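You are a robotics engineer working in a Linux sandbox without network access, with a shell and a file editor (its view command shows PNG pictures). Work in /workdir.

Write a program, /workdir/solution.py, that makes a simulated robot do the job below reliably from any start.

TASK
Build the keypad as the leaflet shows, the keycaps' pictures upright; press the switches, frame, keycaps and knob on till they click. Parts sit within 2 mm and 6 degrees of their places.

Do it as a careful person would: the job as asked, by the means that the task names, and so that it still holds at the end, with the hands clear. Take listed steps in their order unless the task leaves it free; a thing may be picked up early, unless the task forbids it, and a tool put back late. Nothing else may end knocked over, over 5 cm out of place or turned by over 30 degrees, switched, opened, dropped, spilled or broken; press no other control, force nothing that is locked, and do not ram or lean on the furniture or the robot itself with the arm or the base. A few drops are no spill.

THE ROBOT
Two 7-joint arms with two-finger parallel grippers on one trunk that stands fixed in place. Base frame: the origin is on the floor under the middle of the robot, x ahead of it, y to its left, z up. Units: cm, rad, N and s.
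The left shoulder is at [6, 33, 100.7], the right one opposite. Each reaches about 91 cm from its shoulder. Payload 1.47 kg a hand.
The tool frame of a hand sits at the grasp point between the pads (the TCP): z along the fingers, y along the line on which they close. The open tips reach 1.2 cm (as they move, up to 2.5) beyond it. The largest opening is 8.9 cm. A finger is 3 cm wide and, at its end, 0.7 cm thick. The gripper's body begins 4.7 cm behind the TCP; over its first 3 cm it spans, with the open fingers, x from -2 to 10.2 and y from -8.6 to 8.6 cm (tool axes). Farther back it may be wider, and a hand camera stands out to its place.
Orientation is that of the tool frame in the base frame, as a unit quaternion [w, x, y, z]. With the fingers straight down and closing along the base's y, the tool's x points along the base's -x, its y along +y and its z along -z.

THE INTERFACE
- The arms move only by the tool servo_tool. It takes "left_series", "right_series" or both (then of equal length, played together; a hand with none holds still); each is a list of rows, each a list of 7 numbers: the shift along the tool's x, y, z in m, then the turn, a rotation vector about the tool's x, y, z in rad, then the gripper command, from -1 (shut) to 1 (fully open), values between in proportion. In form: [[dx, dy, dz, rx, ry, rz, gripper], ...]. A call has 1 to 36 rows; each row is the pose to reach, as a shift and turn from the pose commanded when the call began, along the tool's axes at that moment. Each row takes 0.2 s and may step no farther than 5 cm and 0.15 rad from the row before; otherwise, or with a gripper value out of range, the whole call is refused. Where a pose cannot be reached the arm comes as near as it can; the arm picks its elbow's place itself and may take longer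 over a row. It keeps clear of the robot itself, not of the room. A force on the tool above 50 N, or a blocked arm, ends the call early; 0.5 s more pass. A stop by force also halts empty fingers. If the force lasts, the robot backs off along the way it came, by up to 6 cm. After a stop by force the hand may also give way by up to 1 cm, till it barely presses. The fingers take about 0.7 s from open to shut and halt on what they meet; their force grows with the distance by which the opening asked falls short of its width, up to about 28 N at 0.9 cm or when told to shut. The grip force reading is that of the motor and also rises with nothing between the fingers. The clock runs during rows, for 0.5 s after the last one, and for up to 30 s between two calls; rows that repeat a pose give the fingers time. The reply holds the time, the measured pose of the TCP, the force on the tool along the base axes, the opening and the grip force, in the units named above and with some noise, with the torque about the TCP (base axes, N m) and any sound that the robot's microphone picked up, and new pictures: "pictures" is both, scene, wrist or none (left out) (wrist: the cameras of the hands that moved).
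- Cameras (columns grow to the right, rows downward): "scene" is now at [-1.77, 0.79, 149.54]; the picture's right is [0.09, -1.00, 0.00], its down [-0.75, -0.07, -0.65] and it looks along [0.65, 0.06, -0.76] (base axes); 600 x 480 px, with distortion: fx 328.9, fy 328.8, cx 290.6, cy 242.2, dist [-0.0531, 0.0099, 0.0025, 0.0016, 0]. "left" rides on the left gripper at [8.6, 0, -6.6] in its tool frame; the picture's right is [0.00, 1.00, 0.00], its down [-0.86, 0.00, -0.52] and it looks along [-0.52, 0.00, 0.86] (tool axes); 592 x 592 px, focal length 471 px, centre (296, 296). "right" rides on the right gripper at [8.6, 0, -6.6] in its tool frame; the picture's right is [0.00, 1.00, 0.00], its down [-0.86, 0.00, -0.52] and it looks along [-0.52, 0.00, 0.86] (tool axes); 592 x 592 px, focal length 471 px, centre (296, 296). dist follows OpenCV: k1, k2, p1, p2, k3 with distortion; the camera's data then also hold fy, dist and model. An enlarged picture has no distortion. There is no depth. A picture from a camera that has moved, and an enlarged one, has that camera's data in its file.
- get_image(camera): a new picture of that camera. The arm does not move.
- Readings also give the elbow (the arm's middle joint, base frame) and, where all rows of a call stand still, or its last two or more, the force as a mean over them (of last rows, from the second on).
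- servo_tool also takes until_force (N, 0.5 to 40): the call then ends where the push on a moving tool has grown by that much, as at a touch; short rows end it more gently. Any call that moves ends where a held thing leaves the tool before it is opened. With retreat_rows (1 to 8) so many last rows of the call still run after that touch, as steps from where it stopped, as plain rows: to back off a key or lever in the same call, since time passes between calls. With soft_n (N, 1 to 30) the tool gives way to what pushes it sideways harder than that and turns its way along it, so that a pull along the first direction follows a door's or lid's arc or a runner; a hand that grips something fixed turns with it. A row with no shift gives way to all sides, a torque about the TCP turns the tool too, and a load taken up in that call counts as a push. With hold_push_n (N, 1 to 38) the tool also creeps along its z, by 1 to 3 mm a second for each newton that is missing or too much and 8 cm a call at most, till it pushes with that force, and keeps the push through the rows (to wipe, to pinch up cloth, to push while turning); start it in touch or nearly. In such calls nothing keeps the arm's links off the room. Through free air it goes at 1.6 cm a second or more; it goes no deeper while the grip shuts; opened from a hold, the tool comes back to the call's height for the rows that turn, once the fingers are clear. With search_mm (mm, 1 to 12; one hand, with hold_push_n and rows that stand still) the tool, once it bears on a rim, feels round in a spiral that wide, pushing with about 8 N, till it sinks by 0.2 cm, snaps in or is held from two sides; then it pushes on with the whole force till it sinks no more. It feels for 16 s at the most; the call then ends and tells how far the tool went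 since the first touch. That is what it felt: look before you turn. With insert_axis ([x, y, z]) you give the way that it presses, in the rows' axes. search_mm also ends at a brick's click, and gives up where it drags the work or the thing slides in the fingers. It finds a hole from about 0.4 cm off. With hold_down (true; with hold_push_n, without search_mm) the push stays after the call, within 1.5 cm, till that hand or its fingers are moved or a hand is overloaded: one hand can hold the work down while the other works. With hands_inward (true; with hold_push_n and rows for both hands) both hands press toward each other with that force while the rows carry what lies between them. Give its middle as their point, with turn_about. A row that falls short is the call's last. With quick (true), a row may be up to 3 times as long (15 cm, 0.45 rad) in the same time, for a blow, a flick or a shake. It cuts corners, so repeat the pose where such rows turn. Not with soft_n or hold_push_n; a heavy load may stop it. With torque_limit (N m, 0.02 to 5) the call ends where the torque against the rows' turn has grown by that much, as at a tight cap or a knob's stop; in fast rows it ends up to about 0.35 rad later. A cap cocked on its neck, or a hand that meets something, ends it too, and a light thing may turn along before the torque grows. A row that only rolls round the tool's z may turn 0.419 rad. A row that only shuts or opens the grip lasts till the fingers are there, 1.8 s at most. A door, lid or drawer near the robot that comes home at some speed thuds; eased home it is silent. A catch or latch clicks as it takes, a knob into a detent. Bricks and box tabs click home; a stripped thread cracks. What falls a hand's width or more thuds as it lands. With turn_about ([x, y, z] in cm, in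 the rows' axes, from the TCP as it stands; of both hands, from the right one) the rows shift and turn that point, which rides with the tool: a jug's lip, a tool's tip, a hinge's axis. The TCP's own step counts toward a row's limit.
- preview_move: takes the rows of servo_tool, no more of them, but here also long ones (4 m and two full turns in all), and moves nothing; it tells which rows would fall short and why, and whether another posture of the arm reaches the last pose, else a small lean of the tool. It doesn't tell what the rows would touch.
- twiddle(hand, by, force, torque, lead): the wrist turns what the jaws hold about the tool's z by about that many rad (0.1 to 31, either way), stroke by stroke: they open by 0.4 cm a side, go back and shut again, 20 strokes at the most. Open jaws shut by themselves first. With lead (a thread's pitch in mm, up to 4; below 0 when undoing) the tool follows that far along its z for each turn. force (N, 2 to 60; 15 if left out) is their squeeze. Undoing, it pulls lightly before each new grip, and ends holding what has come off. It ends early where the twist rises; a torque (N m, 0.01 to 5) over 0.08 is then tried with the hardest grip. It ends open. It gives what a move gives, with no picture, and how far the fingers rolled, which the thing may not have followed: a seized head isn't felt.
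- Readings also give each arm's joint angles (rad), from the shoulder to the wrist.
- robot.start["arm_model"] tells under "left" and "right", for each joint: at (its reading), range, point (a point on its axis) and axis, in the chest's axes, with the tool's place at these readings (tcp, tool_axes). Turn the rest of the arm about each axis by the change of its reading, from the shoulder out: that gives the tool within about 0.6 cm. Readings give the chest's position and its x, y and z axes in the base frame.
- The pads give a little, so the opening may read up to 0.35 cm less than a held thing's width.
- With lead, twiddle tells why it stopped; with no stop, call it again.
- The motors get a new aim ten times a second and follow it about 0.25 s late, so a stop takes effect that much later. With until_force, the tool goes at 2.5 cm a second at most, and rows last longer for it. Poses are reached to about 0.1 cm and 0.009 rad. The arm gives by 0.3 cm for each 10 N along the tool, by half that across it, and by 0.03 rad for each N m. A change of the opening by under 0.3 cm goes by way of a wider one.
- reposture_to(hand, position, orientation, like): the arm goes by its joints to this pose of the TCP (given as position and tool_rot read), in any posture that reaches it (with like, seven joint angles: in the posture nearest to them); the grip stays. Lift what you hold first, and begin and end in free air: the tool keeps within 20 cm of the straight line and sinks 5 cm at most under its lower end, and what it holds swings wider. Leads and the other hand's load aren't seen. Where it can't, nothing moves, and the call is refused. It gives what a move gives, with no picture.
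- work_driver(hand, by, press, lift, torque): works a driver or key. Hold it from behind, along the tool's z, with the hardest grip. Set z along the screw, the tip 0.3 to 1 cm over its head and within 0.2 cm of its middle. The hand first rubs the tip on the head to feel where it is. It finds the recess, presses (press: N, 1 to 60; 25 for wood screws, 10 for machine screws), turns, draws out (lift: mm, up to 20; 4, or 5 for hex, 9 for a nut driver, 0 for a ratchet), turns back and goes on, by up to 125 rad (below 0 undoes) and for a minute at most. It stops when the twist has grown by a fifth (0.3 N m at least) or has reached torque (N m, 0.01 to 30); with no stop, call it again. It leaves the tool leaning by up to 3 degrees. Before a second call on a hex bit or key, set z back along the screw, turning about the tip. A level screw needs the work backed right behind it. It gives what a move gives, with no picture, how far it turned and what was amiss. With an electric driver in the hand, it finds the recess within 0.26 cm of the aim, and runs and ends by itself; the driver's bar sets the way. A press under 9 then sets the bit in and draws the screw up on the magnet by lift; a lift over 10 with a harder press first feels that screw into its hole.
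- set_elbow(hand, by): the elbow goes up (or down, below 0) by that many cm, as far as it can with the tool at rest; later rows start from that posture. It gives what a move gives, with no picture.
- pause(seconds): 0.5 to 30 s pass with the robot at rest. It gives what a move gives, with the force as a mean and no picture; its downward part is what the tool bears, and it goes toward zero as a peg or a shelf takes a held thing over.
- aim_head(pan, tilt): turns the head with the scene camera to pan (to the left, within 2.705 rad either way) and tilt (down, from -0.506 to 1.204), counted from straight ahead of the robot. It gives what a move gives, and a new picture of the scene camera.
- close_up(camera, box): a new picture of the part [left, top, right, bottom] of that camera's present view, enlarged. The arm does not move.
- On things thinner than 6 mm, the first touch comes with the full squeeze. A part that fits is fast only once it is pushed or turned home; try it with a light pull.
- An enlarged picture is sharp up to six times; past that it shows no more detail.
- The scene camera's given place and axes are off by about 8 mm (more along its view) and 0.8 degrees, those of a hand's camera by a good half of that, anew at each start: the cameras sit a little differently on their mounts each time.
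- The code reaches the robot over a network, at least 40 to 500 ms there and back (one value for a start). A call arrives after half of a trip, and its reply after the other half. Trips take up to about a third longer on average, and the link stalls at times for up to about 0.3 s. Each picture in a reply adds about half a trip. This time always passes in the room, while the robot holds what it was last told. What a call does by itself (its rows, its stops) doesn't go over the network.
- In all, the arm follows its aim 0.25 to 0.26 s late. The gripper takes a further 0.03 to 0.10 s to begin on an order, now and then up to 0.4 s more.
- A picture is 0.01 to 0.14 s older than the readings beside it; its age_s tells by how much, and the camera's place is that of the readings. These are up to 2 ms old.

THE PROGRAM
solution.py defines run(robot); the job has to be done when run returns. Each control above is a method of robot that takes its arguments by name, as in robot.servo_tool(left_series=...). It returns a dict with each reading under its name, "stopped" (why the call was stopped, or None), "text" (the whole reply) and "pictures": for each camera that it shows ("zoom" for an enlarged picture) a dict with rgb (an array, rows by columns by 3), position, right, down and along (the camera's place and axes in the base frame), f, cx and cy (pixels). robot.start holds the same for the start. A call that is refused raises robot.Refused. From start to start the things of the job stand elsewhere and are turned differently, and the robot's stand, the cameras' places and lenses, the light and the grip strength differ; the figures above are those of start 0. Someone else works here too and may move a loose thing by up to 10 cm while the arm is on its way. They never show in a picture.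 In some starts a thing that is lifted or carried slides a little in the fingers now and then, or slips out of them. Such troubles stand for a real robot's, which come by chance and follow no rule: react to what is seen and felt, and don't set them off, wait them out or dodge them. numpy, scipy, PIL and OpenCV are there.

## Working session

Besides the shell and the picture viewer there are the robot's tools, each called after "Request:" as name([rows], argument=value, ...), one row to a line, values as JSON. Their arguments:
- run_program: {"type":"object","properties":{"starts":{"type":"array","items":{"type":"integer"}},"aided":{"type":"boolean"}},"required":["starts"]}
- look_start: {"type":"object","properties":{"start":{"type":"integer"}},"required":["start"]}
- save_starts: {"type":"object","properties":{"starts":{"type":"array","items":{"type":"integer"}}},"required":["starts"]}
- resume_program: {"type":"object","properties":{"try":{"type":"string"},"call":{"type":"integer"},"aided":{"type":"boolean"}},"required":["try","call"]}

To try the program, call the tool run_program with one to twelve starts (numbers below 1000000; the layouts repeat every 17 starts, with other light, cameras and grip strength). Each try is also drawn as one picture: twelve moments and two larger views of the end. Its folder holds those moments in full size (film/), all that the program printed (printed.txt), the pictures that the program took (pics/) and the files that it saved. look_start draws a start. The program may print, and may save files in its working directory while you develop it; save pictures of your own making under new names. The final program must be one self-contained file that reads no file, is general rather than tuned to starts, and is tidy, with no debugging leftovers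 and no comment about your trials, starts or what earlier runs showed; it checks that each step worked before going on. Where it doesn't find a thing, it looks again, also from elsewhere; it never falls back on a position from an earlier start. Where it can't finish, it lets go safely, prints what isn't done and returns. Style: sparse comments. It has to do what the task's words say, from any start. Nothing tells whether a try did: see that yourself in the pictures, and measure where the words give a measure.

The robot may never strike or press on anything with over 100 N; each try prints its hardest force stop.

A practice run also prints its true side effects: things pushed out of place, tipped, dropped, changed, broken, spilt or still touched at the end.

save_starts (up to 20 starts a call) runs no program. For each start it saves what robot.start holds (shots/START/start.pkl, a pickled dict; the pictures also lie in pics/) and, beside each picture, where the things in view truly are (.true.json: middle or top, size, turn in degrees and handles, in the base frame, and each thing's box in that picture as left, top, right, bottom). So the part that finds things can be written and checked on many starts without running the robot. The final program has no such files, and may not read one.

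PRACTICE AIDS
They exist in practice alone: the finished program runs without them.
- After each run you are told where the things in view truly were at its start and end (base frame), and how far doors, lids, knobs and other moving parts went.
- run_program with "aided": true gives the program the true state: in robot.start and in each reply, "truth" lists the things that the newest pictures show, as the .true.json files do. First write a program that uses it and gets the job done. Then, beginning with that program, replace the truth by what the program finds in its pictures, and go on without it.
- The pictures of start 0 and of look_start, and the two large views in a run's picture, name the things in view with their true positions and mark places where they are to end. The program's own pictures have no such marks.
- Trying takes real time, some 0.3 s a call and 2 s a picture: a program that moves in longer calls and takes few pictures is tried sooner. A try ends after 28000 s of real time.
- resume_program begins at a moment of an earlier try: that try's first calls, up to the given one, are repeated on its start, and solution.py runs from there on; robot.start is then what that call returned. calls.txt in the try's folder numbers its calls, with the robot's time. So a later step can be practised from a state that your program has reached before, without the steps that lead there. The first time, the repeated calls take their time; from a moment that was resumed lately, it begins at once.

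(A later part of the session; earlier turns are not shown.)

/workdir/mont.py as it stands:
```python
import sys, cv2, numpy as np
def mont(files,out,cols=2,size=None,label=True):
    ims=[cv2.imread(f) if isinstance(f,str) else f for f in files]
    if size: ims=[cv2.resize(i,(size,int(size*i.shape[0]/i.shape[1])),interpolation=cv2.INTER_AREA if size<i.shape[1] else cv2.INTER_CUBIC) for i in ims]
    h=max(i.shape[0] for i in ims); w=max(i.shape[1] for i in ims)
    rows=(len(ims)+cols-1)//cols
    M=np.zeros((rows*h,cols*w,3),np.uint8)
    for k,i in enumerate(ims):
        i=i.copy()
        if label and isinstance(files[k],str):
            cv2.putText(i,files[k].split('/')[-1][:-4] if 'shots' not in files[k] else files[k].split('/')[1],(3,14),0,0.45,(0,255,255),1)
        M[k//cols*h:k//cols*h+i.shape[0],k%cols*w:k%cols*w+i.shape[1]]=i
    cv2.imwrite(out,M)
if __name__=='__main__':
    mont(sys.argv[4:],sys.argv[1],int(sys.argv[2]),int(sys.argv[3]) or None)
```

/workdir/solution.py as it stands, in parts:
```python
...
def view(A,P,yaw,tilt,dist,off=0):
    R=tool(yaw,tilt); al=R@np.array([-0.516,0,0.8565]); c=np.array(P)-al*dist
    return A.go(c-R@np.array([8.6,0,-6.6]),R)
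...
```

```bash
cd /workdir; grep -A1 touch runs/005_start0/printed.txt | cut -c1-250; python3 - <<'E'
import pickle,numpy as np,cv2
from mont import mont
LOG=pickle.load(open('runs/005_start0/log.pkl','rb'))
Z=[(kw.get('tag'),r['pictures']['zoom']['rgb'][:,:,::-1].copy()) for k,kw,r in LOG if k=='close_up']
print([(i,t) for i,(t,_) in enumerate(Z)])
for i,(t,im) in enumerate(Z): cv2.putText(im,str(i),(3,24),0,0.9,(0,255,255),2)
mont([im for t,im in Z if t=='switch']+[im for t,im in Z if t.startswith('cap')][0:10:2]+[Z[-5][1]],'v/a.png',5,320)
mont([Z[i][1] for i in(0,3,4,5,8,9,28,29,30,32,33,36)],'v/b.png',4,400)
E
```

```text
touch -1 [49.96 13.05 74.44] 0.0 stopped in row 7 (left hand): the force on the tool changed by as much as was asked; the commanded pose now lies on the row's line, as far along as the tool got stopped in row 7 (left hand): the force on the tool chan
[49.99 12.96 74.46] [0.5, -0.4, 0.9]
--
touch -0.6 [49.95 13.   74.53] 1.8 stopped in row 7 (left hand): the force on the tool changed by as much as was asked; the commanded pose now lies on the row's line, as far along as the tool got stopped in row 7 (left hand): the force on the tool ch
[49.96 13.   74.53] [0.1, -0.4, 0.5]
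--
touch -0.4 [49.87 13.08 74.5 ] 2.66 stopped in row 8 (left hand): the force on the tool changed by as much as was asked; the commanded pose now lies on the row's line, as far along as the tool got stopped in row 8 (left hand): the force on the tool c
[49.88 13.09 74.5 ] [0.5, -0.6, 1.1]
--
touch -0.2 [49.88 12.99 74.43] 3.62 stopped in row 8 (left hand): the force on the tool changed by as much as was asked; the commanded pose now lies on the row's line, as far along as the tool got stopped in row 8 (left hand): the force on the tool c
[49.9  13.   74.44] [-0.3, -0.2, 1.2]
--
touch 0.2 [50.03 12.98 74.24] 5.28 stopped in row 10 (left hand): the force on the tool changed by as much as was asked; the commanded pose now lies on the row's line, as far along as the tool got stopped in row 10 (left hand): the force on the tool 
[50.03 12.99 74.24] [-0.7, 0.6, -0.1]
--
touch 0.6 [49.92 13.03 73.85] 7.06 stopped in row 12 (left hand): the force on the tool changed by as much as was asked; the commanded pose now lies on the row's line, as far along as the tool got stopped in row 12 (left hand): the force on the tool 
[49.92 13.03 73.85] [0.0, 0.2, 1.1]
--
touch 1 [50.06 13.04 73.24] 8.87 stopped in row 16 (left hand): the force on the tool changed by as much as was asked; the commanded pose now lies on the row's line, as far along as the tool got stopped in row 16 (left hand): the force on the tool ch
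[50.05 13.05 73.24] [0.0, -0.1, 0.8]
[(0, 'damping pad'), (1, 'circuit board'), (2, 'circuit board'), (3, 'brass plate'), (4, 'top frame'), (5, 'damping pad'), (6, 'circuit board'), (7, 'circuit board'), (8, 'brass plate'), (9, 'top frame'), (10, 'damping pad'), (11, 'circuit board'), (12, 'circuit board'), (13, 'brass plate'), (14, 'top frame'), (15, 'damping pad'), (16, 'circuit board'), (17, 'circuit board'), (18, 'brass plate'), (19, 'top frame'), (20, 'keypad case'), (21, 'keypad case'), (22, 'keypad case'), (23, 'keypad case'), (24, 'keypad case'), (25, 'keypad case'), (26, 'keypad case'), (27, 'keypad case'), (28, 'keypad case'), (29, 'keypad case'), (30, 'keypad case'), (31, 'keypad case'), (32, 'keypad case'), (33, 'keypad case'), (34, 'keypad case'), (35, 'keypad case'), (36, 'keypad case'), (37, 'cap0'), (38, 'cap0'), (39, 'cap1'), (40, 'cap1'), (41, 'cap2'), (42, 'cap2'), (43, 'cap3'), (44, 'cap3'), (45, 'cap4'), (46, 'cap4'), (47, 'switch'), (48, 'cap1'), (49, 'switch'), (50, 'cap1'), (51, 'switch'), (52, 'cap1'), (53, 'switch'), (54, 'cap1'), (55, 'switch'), (56, 'cap1'), (57, 'switch'), (58, 'cap1'), (59, 'switch'), (60, 'cap1'), (61, 'switch'), (62, 'cap1'), (63, 'switch'), (64, 'cap1')]
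```

View /workdir/v/a.png

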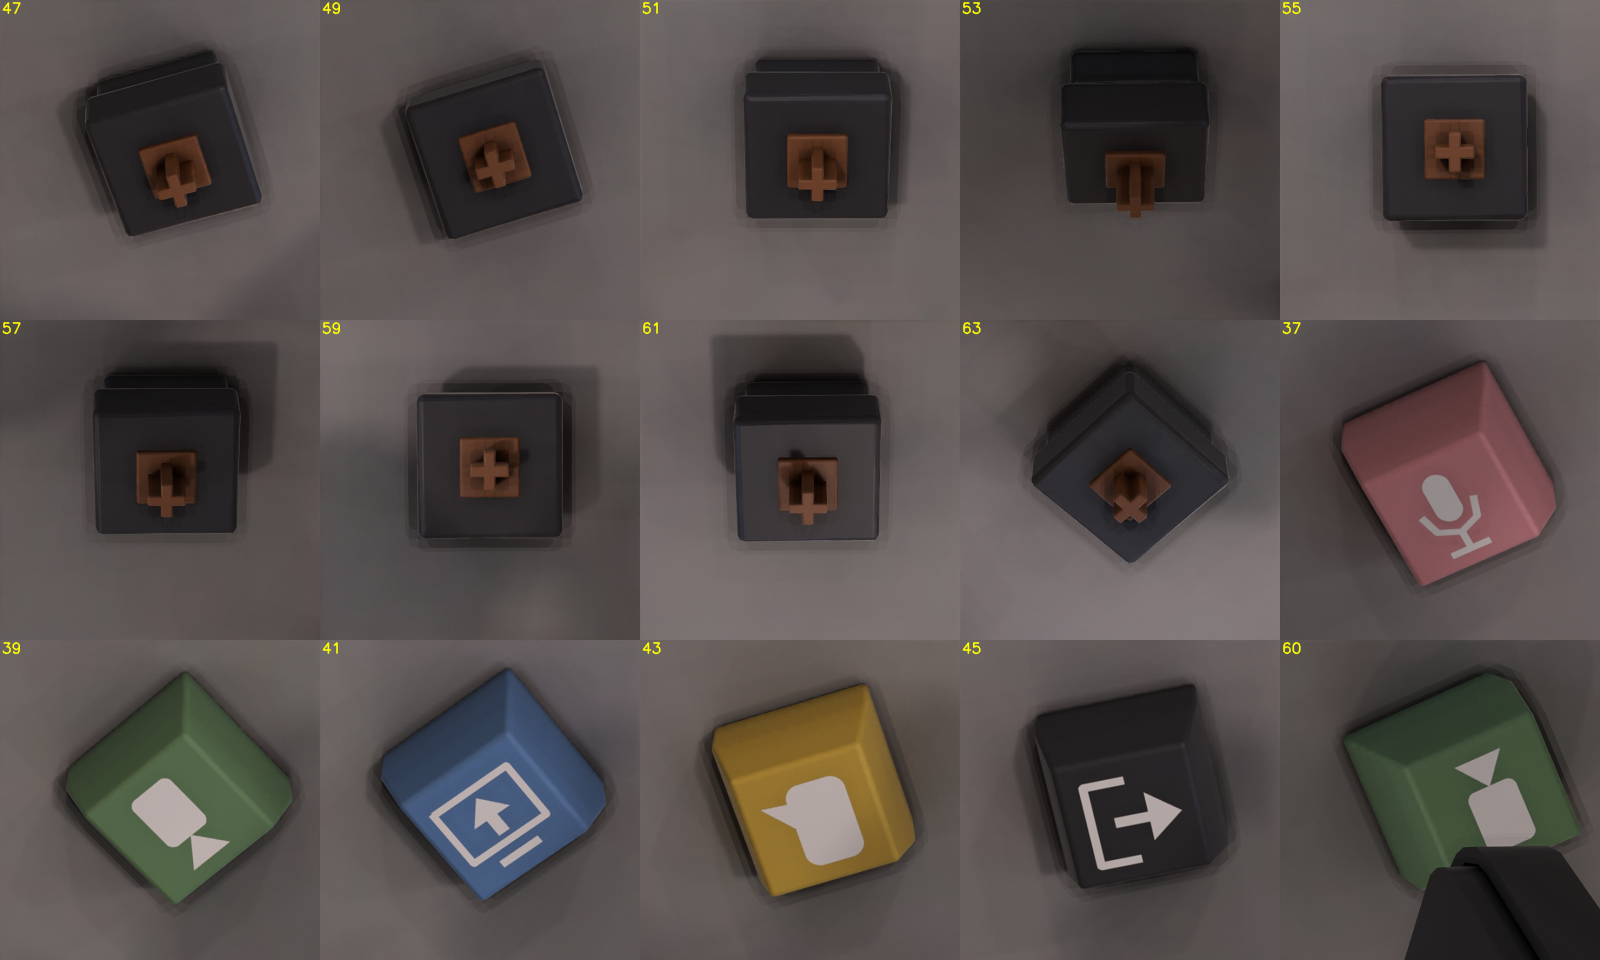

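View /workdir/v/b.png

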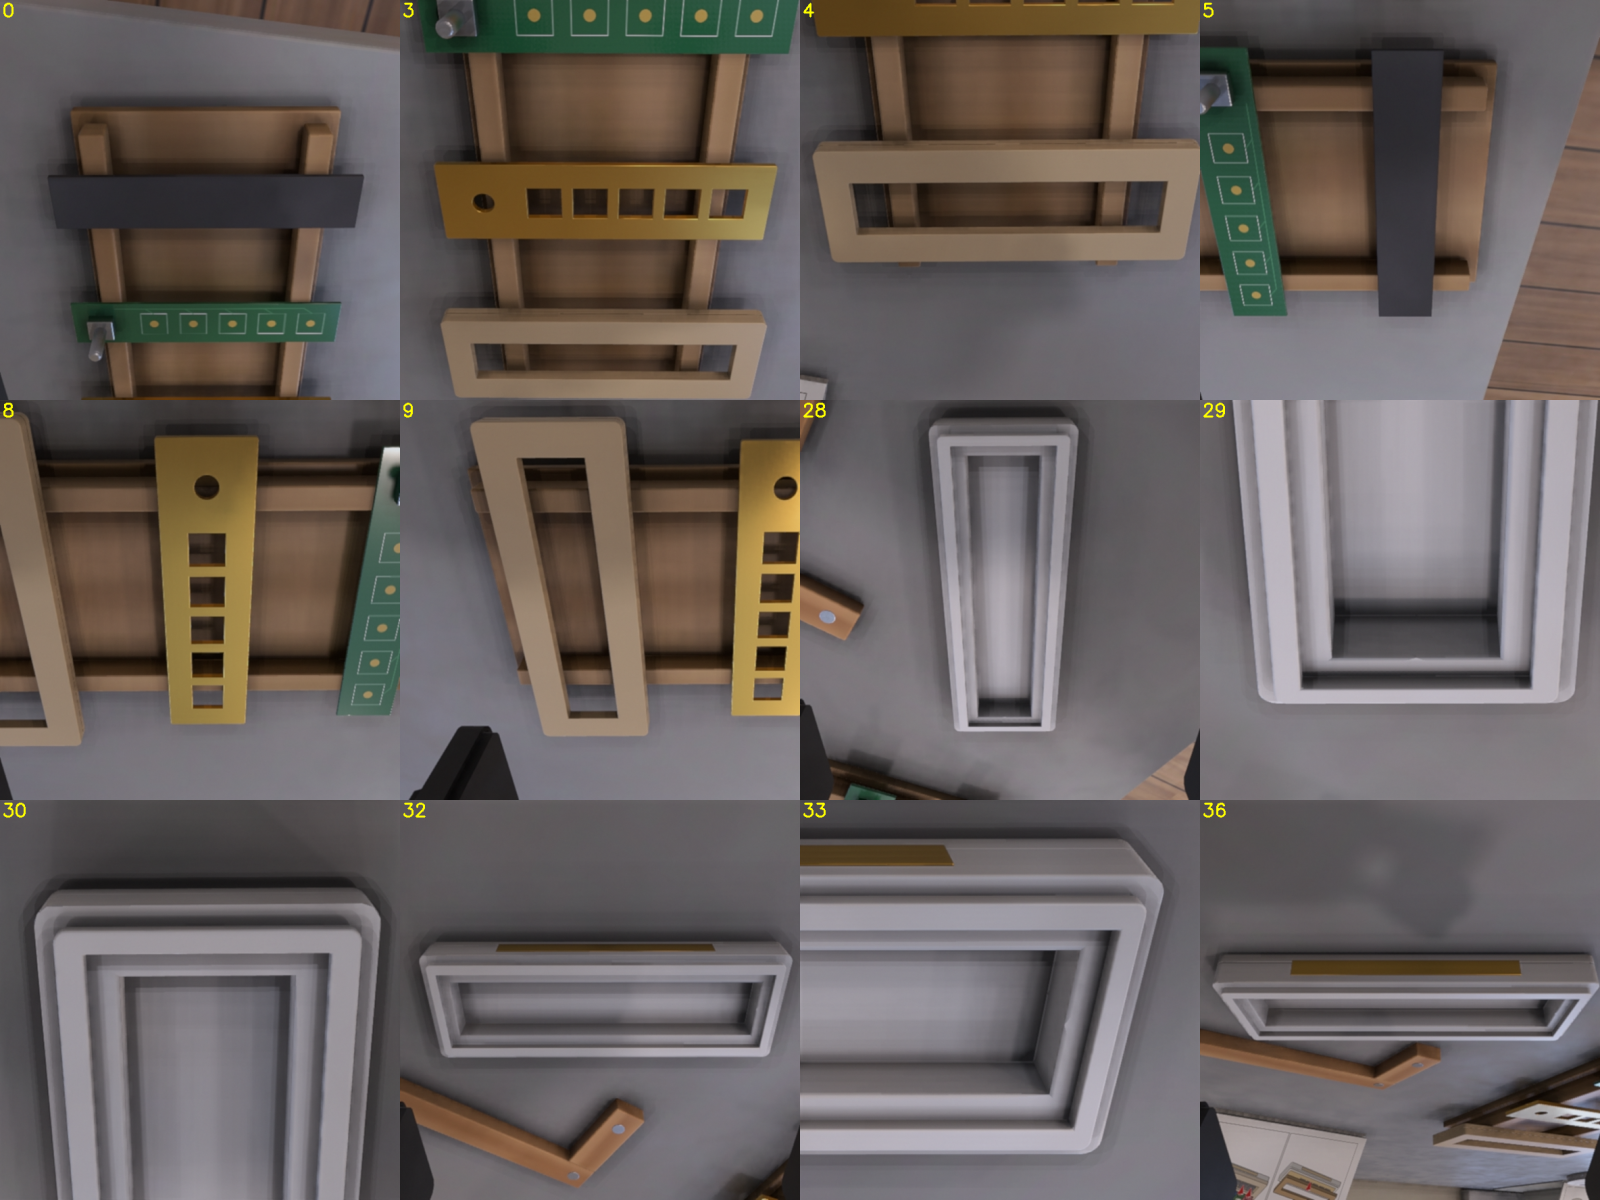

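```bash
cd /workdir
cat > src/a_geom.py <<'E'
"""Builds the keypad of the leaflet. Units: cm, rad, N. Poses are 4x4 matrices in the base frame."""
import itertools

import cv2
import numpy as np
from scipy.ndimage import gaussian_filter1d
from scipy.optimize import least_squares
from scipy.spatial.transform import Rotation

UP = np.array([0.0, 0.0, 1.0])


class Trouble(Exception):
    """A step did not work."""


# ---------------------------------------------------------------- geometry

def pose(p=(0, 0, 0), rv=(0, 0, 0)):
    T = np.eye(4)
    T[:3, :3] = Rotation.from_rotvec(rv).as_matrix()
    T[:3, 3] = p
    return T


def flat(x, y, z, yaw=0.0):
    return pose((x, y, z), (0, 0, yaw))


def shift(x=0.0, y=0.0, z=0.0):
    return pose((x, y, z))


def inv(T):
    return np.linalg.inv(T)


def apply(T, P):
    return np.asarray(P, float) @ T[:3, :3].T + T[:3, 3]


def rotvec(T):
    return Rotation.from_matrix(T[:3, :3]).as_rotvec()


def yaw_of(T):
    return float(np.arctan2(T[1, 0], T[0, 0]))


def wrap(a, period=2 * np.pi):
    return (a + period / 2) % period - period / 2


def heading(a):
    return np.array([np.cos(a), np.sin(a), 0.0])


def norm(v, axis=None):
    return np.linalg.norm(v, axis=axis)


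E
cat > src/c_vision.py <<'E'
# ---------------------------------------------------------------- pictures

MOUNT = np.array([[0, -0.8565, -0.5161, 8.6], [1, 0, 0, 0], [0, -0.5161, 0.8565, -6.6], [0, 0, 0, 1]])
TX, TY, TZ, RX, RY, RZ = range(6)
PLANAR = (TX, TY, RZ)


def tip_length(width):
    return float(np.interp(width, [0, 1.8, 2.7, 3.6, 5.3, 7.1, 8.9], [2.46, 2.53, 2.5, 2.44, 2.24, 1.85, 1.24]))


def finger_solids(width):
    tip, w = tip_length(width), width / 2
    parts = []
    for s in (-1, 1):
        parts.append(block(3.2, 0.9, tip - 1.7, tip + 0.08, y=s * (w + 0.37)))
        parts.append(block(3.2, 1.9, tip - 4.2, tip - 1.2, y=s * (w + 0.87)))
        parts.append(block(4.0, 5.0, -6.0, tip - 3.4, y=s * (w + 2.4)))
    return parts


class View:
    """A picture of a hand's camera, with the pose of that hand."""

    def __init__(self, picture, tool, width, eye):
        self.rgb = np.ascontiguousarray(picture["rgb"])
        self.log = np.log(self.rgb.astype(np.float32) + 20)
        self.f = float(picture["f"])
        self.centre = np.array([picture["cx"], picture["cy"]], float) - 0.5
        self.tool, self.width, self.eye = tool, width, eye

    @property
    def cam(self):
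        return self.tool @ self.eye.mount

    def project(self, P, cam=None):
        q = apply(inv(self.cam if cam is None else cam), P)
        depth = np.maximum(q[..., 2], 0.1)
        return self.centre + self.f * q[..., :2] / depth[..., None], depth

    def sees(self, P, margin=3):
        uv, depth = self.project(P)
        h, w = self.rgb.shape[:2]
        ok = (uv > margin).all(1) & (uv[:, 0] < w - margin) & (uv[:, 1] < h - margin) & (depth > 2)
        return ok & ~hidden(apply(inv(self.tool), P), self.eye.mount[:3, 3], finger_solids(self.width))

    def sample(self, uv, image=None):
        image = self.rgb if image is None else image
        uv = np.asarray(uv, np.float32)
        grid = uv.reshape(uv.shape[0], -1, 2)
        out = cv2.remap(image, grid[..., 0], grid[..., 1], cv2.INTER_LINEAR, borderMode=cv2.BORDER_REPLICATE)
        return out.reshape(uv.shape[:-1] + image.shape[2:]).astype(np.float32)

    def colours(self, P):
        """Colours at those of the points that are in view."""
        P = np.asarray(P, float).reshape(-1, 3)
        P = P[self.sees(P)]
        return self.sample(self.project(P)[0]) if len(P) else np.zeros((0, 3), np.float32)

    def rectify(self, T, xs, ys):
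        """The picture on the xy plane of T (rows along y), and where it is valid."""
        X, Y = np.meshgrid(xs, ys)
        P = apply(T, np.dstack([X, Y, np.zeros_like(X)]))
        uv, depth = self.project(P)
        shrink = self.f / np.median(depth) * (xs[1] - xs[0])
        image = cv2.GaussianBlur(self.rgb, (0, 0), 0.4 * shrink) if shrink > 1.3 else self.rgb
        return self.sample(uv, image), self.sees(P.reshape(-1, 3), 1).reshape(X.shape)


def hidden(P, eye, solids):
    """Which of the points lie behind one of the convex solids."""
    out = np.zeros(len(P), bool)
    for planes in solids:
        outside = P @ planes[:, :3].T - planes[:, 3] + 0.012
        rate = (eye - P) @ planes[:, :3].T
        t = -outside / np.where(np.abs(rate) < 1e-9, 1e-9, rate)
        enter = np.where(rate <= -1e-9, t, 0).max(1)
        leave = np.where(rate > -1e-9, t, 1).min(1)
        out |= np.maximum(enter, 0) < np.minimum(leave, 1)
    return out


class Edges:
    """The visible edge points of a shape in a view, and the contrast found across each of them."""

    def __init__(self, shape, T, view, reach, others=(), smooth=0.0):
        cam = view.cam[:3, 3]
        P, along = shape.points, shape.tangents
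        keep = view.sees(apply(T, P)) & ~hidden(P, apply(inv(T), cam), shape.solids)
        for other, To in others:
            keep &= ~hidden(apply(inv(To) @ T, P), apply(inv(To), cam), other.solids)
        uv, depth = view.project(apply(T, P))
        tangent = view.project(apply(T, P + 0.01 * along))[0] - uv
        keep &= norm(tangent, 1) * depth / view.f > 0.003
        self.view, self.P, self.uv, self.weight = view, P[keep], uv[keep], shape.weights[keep]
        self.count = len(self.P)
        if not self.count:
            return
        tangent = tangent[keep] / norm(tangent[keep], 1)[:, None]
        self.normal = tangent[:, ::-1] * [-1, 1]
        self.scale = view.f / depth[keep]
        pixel = 1 / np.median(self.scale)
        blur = max(0.9 * pixel, 0.008, smooth)
        self.step = blur / 1.8
        half = int((reach + 2 * blur) / self.step) + 1
        self.d = np.arange(-half, half + 1) * self.step
        offsets = (self.d[None, :, None, None] * self.normal[:, None, None]
                   + np.linspace(-1, 1, 5)[None, None, :, None] * shape.spacing / 2.5 * tangent[:, None, None])
        profile = view.sample(self.uv[:, None, None] + offsets * self.scale[:, None, None, None], view.log).mean(2)
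        self.contrast = norm(gaussian_filter1d(profile, 1.8, axis=1, order=1, mode="nearest"), 2) * 2.6
        self.pixel = pixel

    def offsets(self, T, cam=None):
        """How far, in cm across the edges, the points move in the picture if the shape is at T."""
        return ((self.view.project(apply(T, self.P), cam)[0] - self.uv) * self.normal).sum(1) / self.scale

    def match(self, near, spread):
        """The best edge near the given offsets: its offset and its weight."""
        c = self.contrast
        peak = (c[:, 1:-1] >= c[:, :-2]) & (c[:, 1:-1] > c[:, 2:])
        merit = peak * np.sqrt(c[:, 1:-1]) * np.exp(-0.5 * ((self.d[1:-1] - near[:, None]) / spread) ** 2)
        k, i = merit.argmax(1) + 1, np.arange(self.count)
        a, b, e = c[i, k - 1], c[i, k], c[i, k + 1]
        found = self.d[k] + self.step * np.clip(0.5 * (a - e) / np.minimum(a - 2 * b + e, -1e-9), -0.5, 0.5)
        return found, np.clip((b - 0.02) / 0.12, 0, 1) * (merit.max(1) > 0)


def nudge(values, freedoms):
    twist = np.zeros(6)
    twist[list(freedoms)] = values
    return pose(twist[:3], twist[3:])


def fit(shape, T, views, freedoms=PLANAR, reach=0.3, others=(), pivot=None):
    """Moves the shape from T onto the pictures' edges; gives the pose and the share of edges that agree.

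    The freedoms are those of the pivot's frame. The first three are searched, all are refined."""
    pivot = inv(T) @ pivot if pivot is not None else np.eye(4)

    def moved(T, values):
        return T @ pivot @ nudge(values, freedoms) @ inv(pivot)

    def linearise(span, smooth=0.0):
        sets = [e for e in (Edges(shape, T, v, span, others, smooth) for v in views) if e.count]
        steps = np.eye(len(freedoms)) * 1e-3
        return sets, [np.array([e.offsets(moved(T, s)) for s in steps]).T / 1e-3 for e in sets]

    lever = np.array([1.0 if k < 3 else shape.radius for k in freedoms])
    while reach > 0.06:
        cell = reach / 6
        sets, slopes = linearise(2.2 * reach, 0.5 * cell)
        if not sets:
            return T, 0.0
        n = min(3, len(freedoms))
        grid = np.array(list(itertools.product(np.linspace(-reach, reach, 13), repeat=n))) / lever[:n]
        total = np.zeros(len(grid))
        for e, J in zip(sets, slopes):
            merit = e.contrast / (0.05 + e.contrast.max(1, keepdims=True)) * np.minimum(1, 0.3 + e.contrast / 0.2)
            k = np.clip(np.rint((grid @ J[:, :n].T - e.d[0]) / e.step).astype(int), 0, len(e.d) - 1)
            total += merit[np.arange(e.count), k] @ e.weight
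        T = moved(T, np.r_[grid[total.argmax()], np.zeros(len(freedoms) - n)])
        reach = reach / 3 if reach > 0.3 else 0
    agree = 0.0
    for spread in (0.06, 0.04, 0.03):
        sets, slopes = linearise(0.2)
        if sum(e.count for e in sets) < 12:
            return T, 0.0
        J, x = np.vstack(slopes), np.zeros(len(freedoms))
        worth = np.concatenate([e.weight for e in sets])
        pixel = np.concatenate([np.full(e.count, e.pixel) for e in sets])
        for _ in range(4):
            found, sure = np.hstack([e.match(j @ x, max(spread, 1.2 * e.pixel)) for e, j in zip(sets, slopes)])
            w = worth * sure / (1 + ((found - J @ x) / np.maximum(spread / 2, 0.6 * pixel)) ** 2)
            x = np.linalg.solve(J.T @ (J * w[:, None]) + 0.02 * np.diag(lever ** 2), J.T @ (w * found))
        T = moved(T, x)
        agree = np.average((np.abs(found - J @ x) < np.maximum(0.03, pixel)) * np.minimum(1, 2 * sure), weights=worth)
    return T, float(agree)


E
cat > src/b_shapes0.py <<'E'
# ---------------------------------------------------------------- shapes

def block(length, width, z0, z1, x=0.0, y=0.0, taper=0.0):
    """A box as planes (normal, offset); its sides lean in by taper over its height."""
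    k = taper / (z1 - z0)
    return np.array([[1, 0, k, x + length / 2 + k * z0], [-1, 0, k, length / 2 - x + k * z0],
                     [0, 1, k, y + width / 2 + k * z0], [0, -1, k, width / 2 - y + k * z0],
                     [0, 0, 1, z1], [0, 0, -1, -z0]], float)


def walls(outer, inner, z0, z1):
    (L, W), (l, w) = outer, inner
    return ([block(L, (W - w) / 2, z0, z1, y=s * (W + w) / 4) for s in (-1, 1)]
            + [block((L - l) / 2, W, z0, z1, x=s * (L + l) / 4) for s in (-1, 1)])


def post(radius, z0, z1, x=0.0):
    sides = [[np.cos(a), np.sin(a), 0, radius + x * np.cos(a)] for a in np.arange(24) * np.pi / 12]
    return np.array(sides + [[0, 0, 1, z1], [0, 0, -1, -z0]])


def outline(corners, z, weight=1.0, trim=0.0):
    P = np.c_[np.array(corners, float), np.full(len(corners), z)]
    lines = []
    for a, b in zip(P, np.roll(P, -1, 0)):
        cut = (b - a) / norm(b - a) * trim
        lines.append((a + cut, b - cut, weight))
    return lines


def rectangle(length, width, z, x=0.0, weight=1.0, trim=0.06):
    corners = [(x + a * length / 2, b * width / 2) for a, b in ((1, 1), (-1, 1), (-1, -1), (1, -1))]
    lines = outline(corners, z, weight, trim)
    # The few points on the ends of a long part must fix its place lengthwise.
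    return [(a, b, w * (2.5 if k % 2 and length > 2.5 * width else 1)) for k, (a, b, w) in enumerate(lines)]


def circle(radius, z, x=0.0, weight=1.0, sides=16):
    r = radius / np.cos(np.pi / sides)
    return outline([(x + r * np.cos(a), r * np.sin(a)) for a in np.arange(sides) * 2 * np.pi / sides], z, weight)


class Shape:
    """Edges to look for and solids that hide them. The origin is under the middle, x along the keypad."""

    def __init__(self, lines, solids, spacing):
        points, tangents, weights = [], [], []
        for a, b, weight in lines:
            n = max(1, round(norm(b - a) / spacing))
            for k in range(n):
                points.append(a + (b - a) * (k + 0.5) / n)
                tangents.append((b - a) / norm(b - a))
                weights.append(weight)
        self.points, self.tangents, self.weights = np.array(points), np.array(tangents), np.array(weights, float)
        self.solids, self.spacing = solids, spacing
        self.radius = float(np.abs(self.points[:, :2]).max())


E
cat > dev.py <<'E'
import pickle, numpy as np, cv2, sys
np.set_printoptions(precision=3,suppress=True,linewidth=170)
from mont import mont
for f in ('a_geom','b_shapes0','c_vision'): exec(open(f'/workdir/src/{f}.py').read())
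class Eye:
    def __init__(s): s.mount=MOUNT.copy()
def toolT(r,h):
    q=r[h+'_tool_rot']; T=np.eye(4); T[:3,:3]=Rotation.from_quat([q[1],q[2],q[3],q[0]]).as_matrix(); T[:3,3]=r[h+'_position']; return T
def load(path,eyes):
    out=[];last=None
    for k,kw,r in pickle.load(open(path,'rb')):
        if 'left_position' in r: last=r
        for c,p in r.get('pictures',{}).items():
            h=kw['camera'] if c=='zoom' else c
            if h=='scene': continue
            v=View(p,toolT(last,h),last[h+'_grip_width'],eyes[h]); v.tag=kw.get('tag'); v.hand=h; v.pic=p; out.append(v)
    return out
def draw(v,items,k=1,gain=None):
    im=v.rgb[:,:,::-1].astype(np.float32); im=np.clip(im*(gain or 110/im.mean()),0,255).astype(np.uint8)
    im=cv2.resize(im,None,fx=k,fy=k,interpolation=cv2.INTER_CUBIC)
    for sh,T,*o in items:
        e=Edges(sh,T,v,0.1,o[0] if o else ())
        for u in e.uv: cv2.circle(im,tuple(np.rint(((u+.5)*k-.5)*8).astype(int)),7,(0,0,255),-1,cv2.LINE_AA,3)
    return im
def joint(make,dims,T,views,eye=None,fixed=(),it=5,freedoms=(0,1,2,5),spread=0.05):
    names=[k for k in dims if k not in fixed]
    for i in range(it):
        sh=make(dims); sets=[]
        for v in views:
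            Tv=fit(sh,T,[v],reach=0.25 if (eye and i<2) else 0)[0] if eye else T
            e=Edges(sh,Tv,v,0.3)
            if not e.count: continue
            idx=[np.abs(sh.points-p).sum(1).argmin() for p in e.P]
            sets.append((e,idx,*e.match(np.zeros(e.count),spread*(1.5 if i<2 else 0.7))))
        D=[]
        for k in names:
            s2=make({**dims,k:dims[k]+1e-5}); assert len(s2.points)==len(sh.points); D.append((s2.points-sh.points)/1e-5)
        D=np.array(D).reshape(len(names),len(sh.points),3); n=len(names); nf=len(freedoms)
        def res(x):
            P=sh.points+np.tensordot(x[:n],D,1); Tn=T@nudge(x[n:n+nf],freedoms); o=[x[:n]*0.02]
            for e,idx,fd,w in sets:
                e.P=P[idx]; cam=e.view.cam@pose(x[-6:-3],x[-3:]) if eye else None
                o.append((e.offsets(Tn,cam)-fd)*np.sqrt(w))
            return np.concatenate(o)
        s=least_squares(res,np.zeros(n+nf+(6 if eye else 0)),loss='cauchy',f_scale=0.02); x=s.x
        for k,d in zip(names,x): dims[k]+=d
        T=T@nudge(x[n:n+nf],freedoms)
        if eye: eye.mount=eye.mount@pose(x[-6:-3],x[-3:])
    print({k:round(float(v),3) for k,v in dims.items()},T[:3,3],np.degrees(yaw_of(T)),'mad',np.median(np.abs(s.fun)).round(4))
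    if eye: d=inv(MOUNT)@eye.mount; print('mount',d[:3,3],rotvec(d))
    return T
E
cat > meas.py <<'E'
from dev import *
eyes={'left':Eye(),'right':Eye()}
eyes['left'].mount=MOUNT@pose([-0.175,-0.28,0.08],[-0.0096,-0.002,0.0065])
V=load('runs/005_start0/log.pkl',eyes)
def tagged(*t): return [v for v in V if v.tag in t]
def board(d):
    L=rectangle(d['L'],d['W'],d['h'])+rectangle(d['L'],d['W'],0)
    for k in range(5): L+=circle(d['r'],d['h'],d['x0']+k*d['p'],sides=8)
    L+=rectangle(d['e'],d['ew'],d['eh'],d['ex'])+circle(d['sr'],d['sh'],d['ex'],sides=8)
    return Shape(L,[block(d['L'],d['W'],0,d['h']),block(d['e'],d['ew'],0,d['eh'],d['ex']),post(0.3,0,d['sh']-.05,d['ex'])],0.3)
db=dict(L=12.87,W=2.6,h=0.16,r=0.2,x0=-5.15,p=1.9,e=1.2,ew=1.21,eh=0.8,ex=5.1,sr=0.25,sh=2.2)
Tb=joint(board,db,flat(61.6,27.9,73.8,np.radians(-83)),tagged('circuit board'),eyes['left'])
def pad(d): return Shape(rectangle(d['L'],d['W'],d['h'])+rectangle(d['L'],d['W'],0),[block(d['L'],d['W'],0,d['h'])],0.3)
dp=dict(L=12.8,W=2.6,h=0.2); T0=flat(54.7,27.1,73.8,np.radians(-83))
Tp=joint(pad,dp,fit(pad(dp),T0,tagged('damping pad'))[0],tagged('damping pad'))
def plate(d):
    L=rectangle(d['L'],d['W'],d['h'])+rectangle(d['L'],d['W'],0); 
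    for k in range(5): L+=rectangle(d['a'],d['a'],d['h'],d['x0']+k*d['p'])
    L+=circle(d['r'],d['h'],d['ex'],sides=12)
    return Shape(L,[block(d['L'],d['W'],0,d['h'])],0.3)
dl=dict(L=13.7,W=3.6,h=0.3,a=1.46,x0=-5.15,p=1.9,r=0.4,ex=5.1); T0=flat(69.1,28.9,73.8,np.radians(-83))
Tl=joint(plate,dl,fit(plate(dl),T0,tagged('brass plate'))[0],tagged('brass plate'))
def frame(d):
    L=rectangle(d['L'],d['W'],d['h'],trim=.4)+rectangle(d['L'],d['W'],0,trim=.4)+rectangle(d['l'],d['w'],d['h'],d['x'])+rectangle(d['l'],d['w'],d['h0'],d['x'])
    return Shape(L,walls((d['L'],d['W']),(d['l'],d['w']),d['h0'],d['h'])+walls((d['L'],d['W']),(d['L']-.5,d['W']-.5),0,d['h']),0.3)
df=dict(L=15.3,W=5.4,h=0.9,l=12.6,w=2.3,x=0,h0=0.4); T0=flat(77.8,29.9,73.8,np.radians(-83))
Tf=joint(frame,df,fit(frame(df),T0,tagged('top frame'))[0],tagged('top frame'),spread=0.08)
def case(d):
    L=rectangle(d['L'],d['W'],d['s'],trim=.4)+rectangle(d['L'],d['W'],0,trim=.4)+rectangle(d['L2'],d['W2'],d['h'],trim=.2)+rectangle(d['L3'],d['W3'],d['h'])+rectangle(d['L4'],d['W4'],d['g'])+rectangle(d['L3'],d['W3'],d['g'])+rectangle(d['L4'],d['W4'],d['f'])
    return Shape(L,walls((d['L'],d['W']),(d['L3'],d['W3']),0,d['s'])+walls((d['L2'],d['W2']),(d['L3'],d['W3']),0,d['h'])+walls((d['L3']+.1,d['W3']+.1),(d['L4'],d['W4']),0,d['g'])+[block(d['L']-.1,d['W']-.1,0,d['f'])],0.3)
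dc=dict(L=15.1,W=5.1,s=1.3,L2=14.6,W2=4.6,h=1.75,L3=13.8,W3=3.75,L4=13.0,W4=2.8,g=1.3,f=0.3); T0=flat(62.7,7.6,72,np.radians(-57))
Tc=joint(case,dc,fit(case(dc),T0,tagged('keypad case'))[0],tagged('keypad case'),spread=0.08,it=8,freedoms=(0,1,5))
c=tagged('keypad case')
mont([draw(tagged('circuit board')[2],[(board(db),Tb)]),draw(tagged('brass plate')[0],[(plate(dl),Tl)]),draw(tagged('top frame')[0],[(frame(df),Tf)])]+[draw(c[i],[(case(dc),Tc)]) for i in(9,10,13)],'v/a.png',3)
pickle.dump(eyes['left'].mount,open('mountL0.pkl','wb'))
E
time python3 meas.py
```

```text
Traceback (most recent call last):
  File "/workdir/meas.py", line 12, in <module>
    Tb=joint(board,db,flat(61.6,27.9,73.8,np.radians(-83)),tagged('circuit board'),eyes['left'])
  File "/workdir/dev.py", line 37, in joint
    s2=make({**dims,k:dims[k]+1e-5}); assert len(s2.points)==len(sh.points); D.append((s2.points-sh.points)/1e-5)
                                             ^^^^^^^^^^^^^^^^^^^^^^^^^^^^^^
AssertionError

real	0m5.092s
user	0m2.853s
sys	0m3.133s
```

View /workdir/v/a.png

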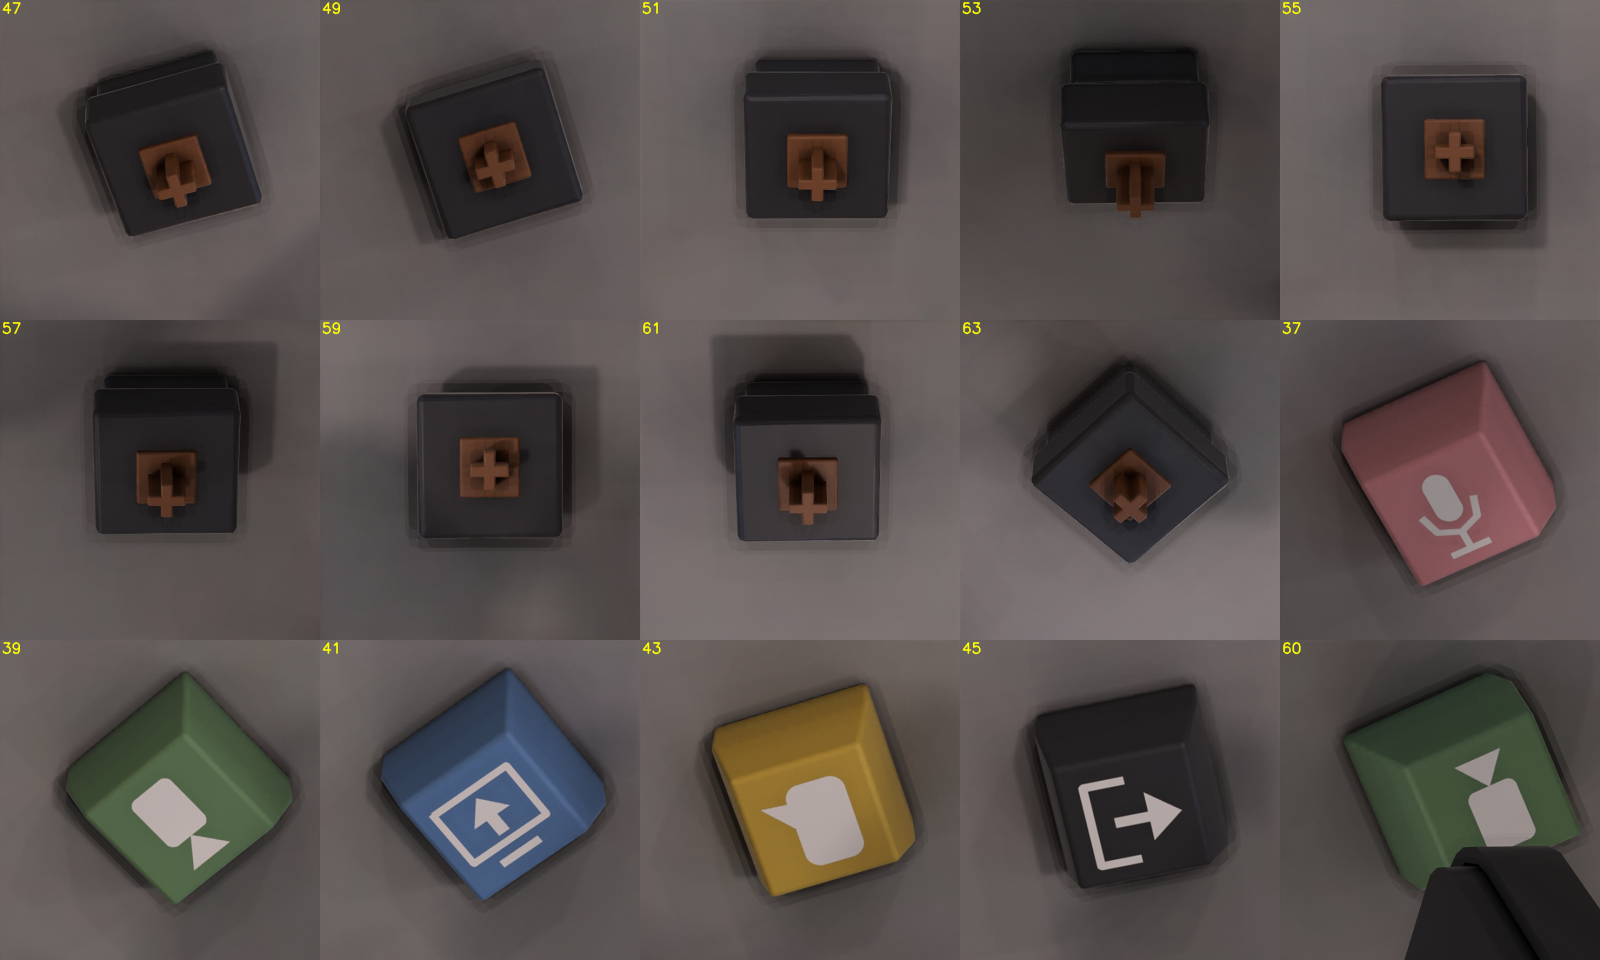

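```bash
cd /workdir; sed -i "s/,0\.3)$/,0.3017)/" meas.py; export OMP_NUM_THREADS=1; time python3 meas.py
```

```text
{'L': 14.365, 'W': 2.898, 'h': 0.014, 'r': 0.233, 'x0': -5.696, 'p': 2.127, 'e': 1.26, 'ew': 1.377, 'eh': 0.582, 'ex': 5.676, 'sr': 0.306, 'sh': 2.309} [61.61  27.952 73.824] -83.609358723251 mad 0.0122
mount [-0.033 -0.132 -2.199] [-0.003 -0.009  0.011]
{'L': 12.833, 'W': 2.804, 'h': 0.208} [53.008 42.122 73.885] -83.68391811877504 mad 0.0
{'L': 14.103, 'W': 4.023, 'h': 0.276, 'a': 1.565, 'x0': -5.482, 'p': 1.924, 'r': 0.487, 'ex': 5.041} [69.125 28.307 73.865] -83.6317016624943 mad 0.0101
{'L': 15.38, 'W': 5.424, 'h': 0.959, 'l': 12.618, 'w': 2.257, 'x': 0.089, 'h0': 0.367} [77.94  30.397 73.852] -83.66107292453754 mad 0.0005
{'L': 14.929, 'W': 5.331, 's': 1.56, 'L2': 14.448, 'W2': 4.663, 'h': 1.897, 'L3': 13.871, 'W3': 3.605, 'L4': 13.086, 'W4': 2.491, 'g': 1.593, 'f': 0.528} [62.772  8.063 72.   ] -57.490930612109175 mad 0.0178
real	0m20.583s
user	0m18.536s
sys	0m2.358s
```

```bash
cd /workdir; export OMP_NUM_THREADS=1; sed -i "s|^Tb=joint(board,db,flat(61.6,27.9,73.8,np.radians(-83)),tagged('circuit board'),eyes\['left'\])|Tb=joint(board,db,flat(61.6,27.9,73.8,np.radians(-83)),tagged('circuit board')+load('runs/004_start0/log.pkl',eyes)[:16],eyes['left'],fixed=('p',),freedoms=(0,1,5))|" meas.py; time python3 meas.py
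```

```text
{'L': 12.861, 'W': 2.605, 'h': 0.135, 'r': 0.203, 'x0': -5.091, 'p': 1.9, 'e': 1.217, 'ew': 1.22, 'eh': 0.615, 'ex': 5.048, 'sr': 0.252, 'sh': 2.208} [61.612 27.946 73.8  ] -82.77009858893409 mad 0.0144
mount [-0.189 -0.252  0.358] [-0.009 -0.001 -0.002]
{'L': 12.754, 'W': 2.535, 'h': 0.198} [54.672 27.102 73.836] -82.76880431360956 mad 0.0083
{'L': 13.66, 'W': 3.606, 'h': 0.244, 'a': 1.408, 'x0': -5.097, 'p': 1.902, 'r': 0.432, 'ex': 5.032} [69.053 28.861 73.858] -82.76812769726885 mad 0.0092
{'L': 15.264, 'W': 5.388, 'h': 0.895, 'l': 12.764, 'w': 2.484, 'x': -0.009, 'h0': 0.368} [77.779 29.967 73.838] -82.79373036710405 mad 0.0091
{'L': 15.109, 'W': 5.22, 's': 1.443, 'L2': 14.492, 'W2': 4.592, 'h': 1.725, 'L3': 13.806, 'W3': 3.722, 'L4': 12.989, 'W4': 2.698, 'g': 1.454, 'f': 0.52} [62.722  7.621 72.   ] -56.6296279091301 mad 0.0114
real	0m20.728s
user	0m18.035s
sys	0m3.048s
```

```bash
cd /workdir; export OMP_NUM_THREADS=1; cat > m2.py <<'E'
exec(open('meas.py').read().split('Tb=joint')[0])
db={'L': 12.861, 'W': 2.605, 'h': 0.135, 'r': 0.203, 'x0': -5.091, 'p': 1.9, 'e': 1.217, 'ew': 1.22, 'eh': 0.615, 'ex': 5.048, 'sr': 0.252, 'sh': 2.208}
for vs in (tagged('circuit board'),load('runs/004_start0/log.pkl',eyes)[:16]):
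  for fr in ((0,1,5),(0,1,2,5)):
    Tb=joint(board,dict(db),flat(61.6,27.9,73.8,np.radians(-83)),vs,eyes['left'],fixed=('p',),freedoms=fr)
  for v in vs:
    T,a=fit(board(db),Tb,[v],reach=0.1); print((T-Tb)[:2,3]*10,np.degrees(yaw_of(T)-yaw_of(Tb)).round(2),round(a,2),end=' | ')
  print()
E
python3 m2.py
```

```text
{'L': 12.848, 'W': 2.597, 'h': 0.128, 'r': 0.205, 'x0': -5.091, 'p': 1.9, 'e': 1.233, 'ew': 1.228, 'eh': 0.619, 'ex': 5.045, 'sr': 0.263, 'sh': 2.216} [61.611 27.945 73.8  ] -83.66029927179109 mad 0.0131
mount [-0.053 -0.169  0.375] [-0.005 -0.008  0.012]
{'L': 12.846, 'W': 2.593, 'h': 0.014, 'r': 0.205, 'x0': -5.089, 'p': 1.9, 'e': 1.232, 'ew': 1.227, 'eh': 0.507, 'ex': 5.041, 'sr': 0.265, 'sh': 2.11} [61.612 27.945 73.948] -83.78124952411736 mad 0.0125
mount [-0.017 -0.093  0.351] [-0.002 -0.009  0.014]
[-0.383 -0.099] -0.08 0.52 | [-0.173  0.157] -0.06 0.71 | [-0.221 -0.573] 0.01 0.77 | [-0.056  0.15 ] 0.07 0.82 | [ 0.723 -0.075] -0.0 0.54 | [0.282 0.144] 0.1 0.77 | [-0.191  0.062] -0.07 0.85 | [-0.022 -0.26 ] 0.03 0.82 | 
{'L': 12.866, 'W': 2.611, 'h': 0.13, 'r': 0.202, 'x0': -5.084, 'p': 1.9, 'e': 1.209, 'ew': 1.218, 'eh': 0.608, 'ex': 5.049, 'sr': 0.242, 'sh': 2.197} [61.61  27.954 73.8  ] -82.90353577341362 mad 0.0138
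mount [-0.195 -0.271  0.366] [-0.01  -0.001  0.   ]
{'L': 12.85, 'W': 2.614, 'h': 0.075, 'r': 0.201, 'x0': -5.084, 'p': 1.9, 'e': 1.209, 'ew': 1.217, 'eh': 0.558, 'ex': 5.046, 'sr': 0.246, 'sh': 2.147} [61.61  27.951 73.884] -82.7521862040356 mad 0.0129
mount [-0.196 -0.225  0.343] [-0.008 -0.001 -0.002]
[-0.337  0.263] 0.04 0.96 | [-0.089 -0.161] -0.1 0.99 | [-0.221 -0.213] -0.12 0.81 | [-0.277 -0.111] -0.02 0.86 | [ 0.231 -0.565] -0.09 0.78 | [-0.168  0.17 ] -0.02 0.99 | [-0.077  0.161] 0.1 0.96 | [ 0.048 -0.19 ] 0.0 0.76 | [ 0.102 -0.368] -0.06 0.98 | [0.15  0.082] 0.06 0.85 | [-0.132 -0.134] -0.04 0.94 | [ 0.379 -0.297] 0.03 0.98 | [0.236 0.076] 0.08 0.75 | [ 0.083 -0.433] 0.01 0.93 | [ 0.246 -0.678] -0.03 0.86 | [ 0.173 -0.326] -0.07 0.92 | 
```

```bash
cd /workdir; export OMP_NUM_THREADS=1; python3 - <<'E'
s=open('dev.py').read()
s=s.replace("Tv=fit(sh,T,[v],reach=0.25 if (eye and i<2) else 0)[0] if eye else T","Tv=fit(sh,T,[v],(0,1,5,2),reach=0.25 if i<2 else 0.1)[0] if eye else T")
s=s.replace("sets.append((e,idx,*e.match(np.zeros(e.count),spread*(1.5 if i<2 else 0.7))))","fd,w=e.match(np.zeros(e.count),spread*(1.5 if i<2 else 0.7)); sets.append((e,idx,fd,w/(1+(fd/(0.03 if eye else spread))**2)))")
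s=s.replace("loss='cauchy',f_scale=0.02)","loss='linear' if eye else 'cauchy',f_scale=0.02)")
open('dev.py','w').write(s)
E
python3 m2.py
```

```text
{'L': 12.843, 'W': 2.597, 'h': 0.136, 'r': 0.206, 'x0': -5.09, 'p': 1.9, 'e': 1.234, 'ew': 1.229, 'eh': 0.619, 'ex': 5.041, 'sr': 0.262, 'sh': 2.22} [61.612 27.943 73.8  ] -83.56705165253494 mad 0.0128
mount [-0.09  -0.192  0.375] [-0.006 -0.006  0.011]
{'L': 12.85, 'W': 2.596, 'h': 0.02, 'r': 0.205, 'x0': -5.089, 'p': 1.9, 'e': 1.233, 'ew': 1.227, 'eh': 0.512, 'ex': 5.039, 'sr': 0.265, 'sh': 2.112} [61.612 27.945 73.937] -83.77936432763605 mad 0.0121
mount [-0.064 -0.102  0.355] [-0.002 -0.007  0.014]
[-0.336 -0.131] -0.11 0.54 | [-0.168  0.143] -0.08 0.71 | [-0.196 -0.547] 0.05 0.76 | [-0.031  0.146] 0.07 0.82 | [ 0.684 -0.031] -0.04 0.56 | [0.287 0.186] 0.08 0.78 | [-0.2    0.046] -0.03 0.86 | [-0.034 -0.228] 0.03 0.83 | 
{'L': 12.85, 'W': 2.609, 'h': 0.132, 'r': 0.202, 'x0': -5.085, 'p': 1.9, 'e': 1.209, 'ew': 1.218, 'eh': 0.605, 'ex': 5.046, 'sr': 0.246, 'sh': 2.19} [61.612 27.951 73.8  ] -83.09585005376985 mad 0.0137
mount [-0.196 -0.272  0.383] [-0.01  -0.001  0.004]
{'L': 12.844, 'W': 2.61, 'h': 0.088, 'r': 0.202, 'x0': -5.084, 'p': 1.9, 'e': 1.209, 'ew': 1.218, 'eh': 0.566, 'ex': 5.045, 'sr': 0.247, 'sh': 2.152} [61.612 27.95  73.866] -83.02354473633817 mad 0.0126
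mount [-0.197 -0.239  0.364] [-0.008 -0.001  0.002]
[-0.303  0.249] -0.01 0.94 | [-0.118 -0.186] -0.1 0.99 | [-0.235 -0.229] -0.13 0.83 | [-0.235 -0.076] -0.04 0.86 | [ 0.233 -0.498] -0.05 0.79 | [-0.155  0.145] -0.02 0.99 | [-0.094  0.195] 0.11 0.94 | [ 0.015 -0.171] -0.02 0.77 | [ 0.099 -0.341] -0.06 0.98 | [0.097 0.093] 0.05 0.87 | [-0.172 -0.191] -0.01 0.93 | [ 0.327 -0.265] 0.03 0.98 | [0.165 0.082] 0.04 0.75 | [ 0.084 -0.331] 0.04 0.94 | [ 0.249 -0.606] 0.01 0.87 | [ 0.172 -0.254] -0.02 0.92 | 
```

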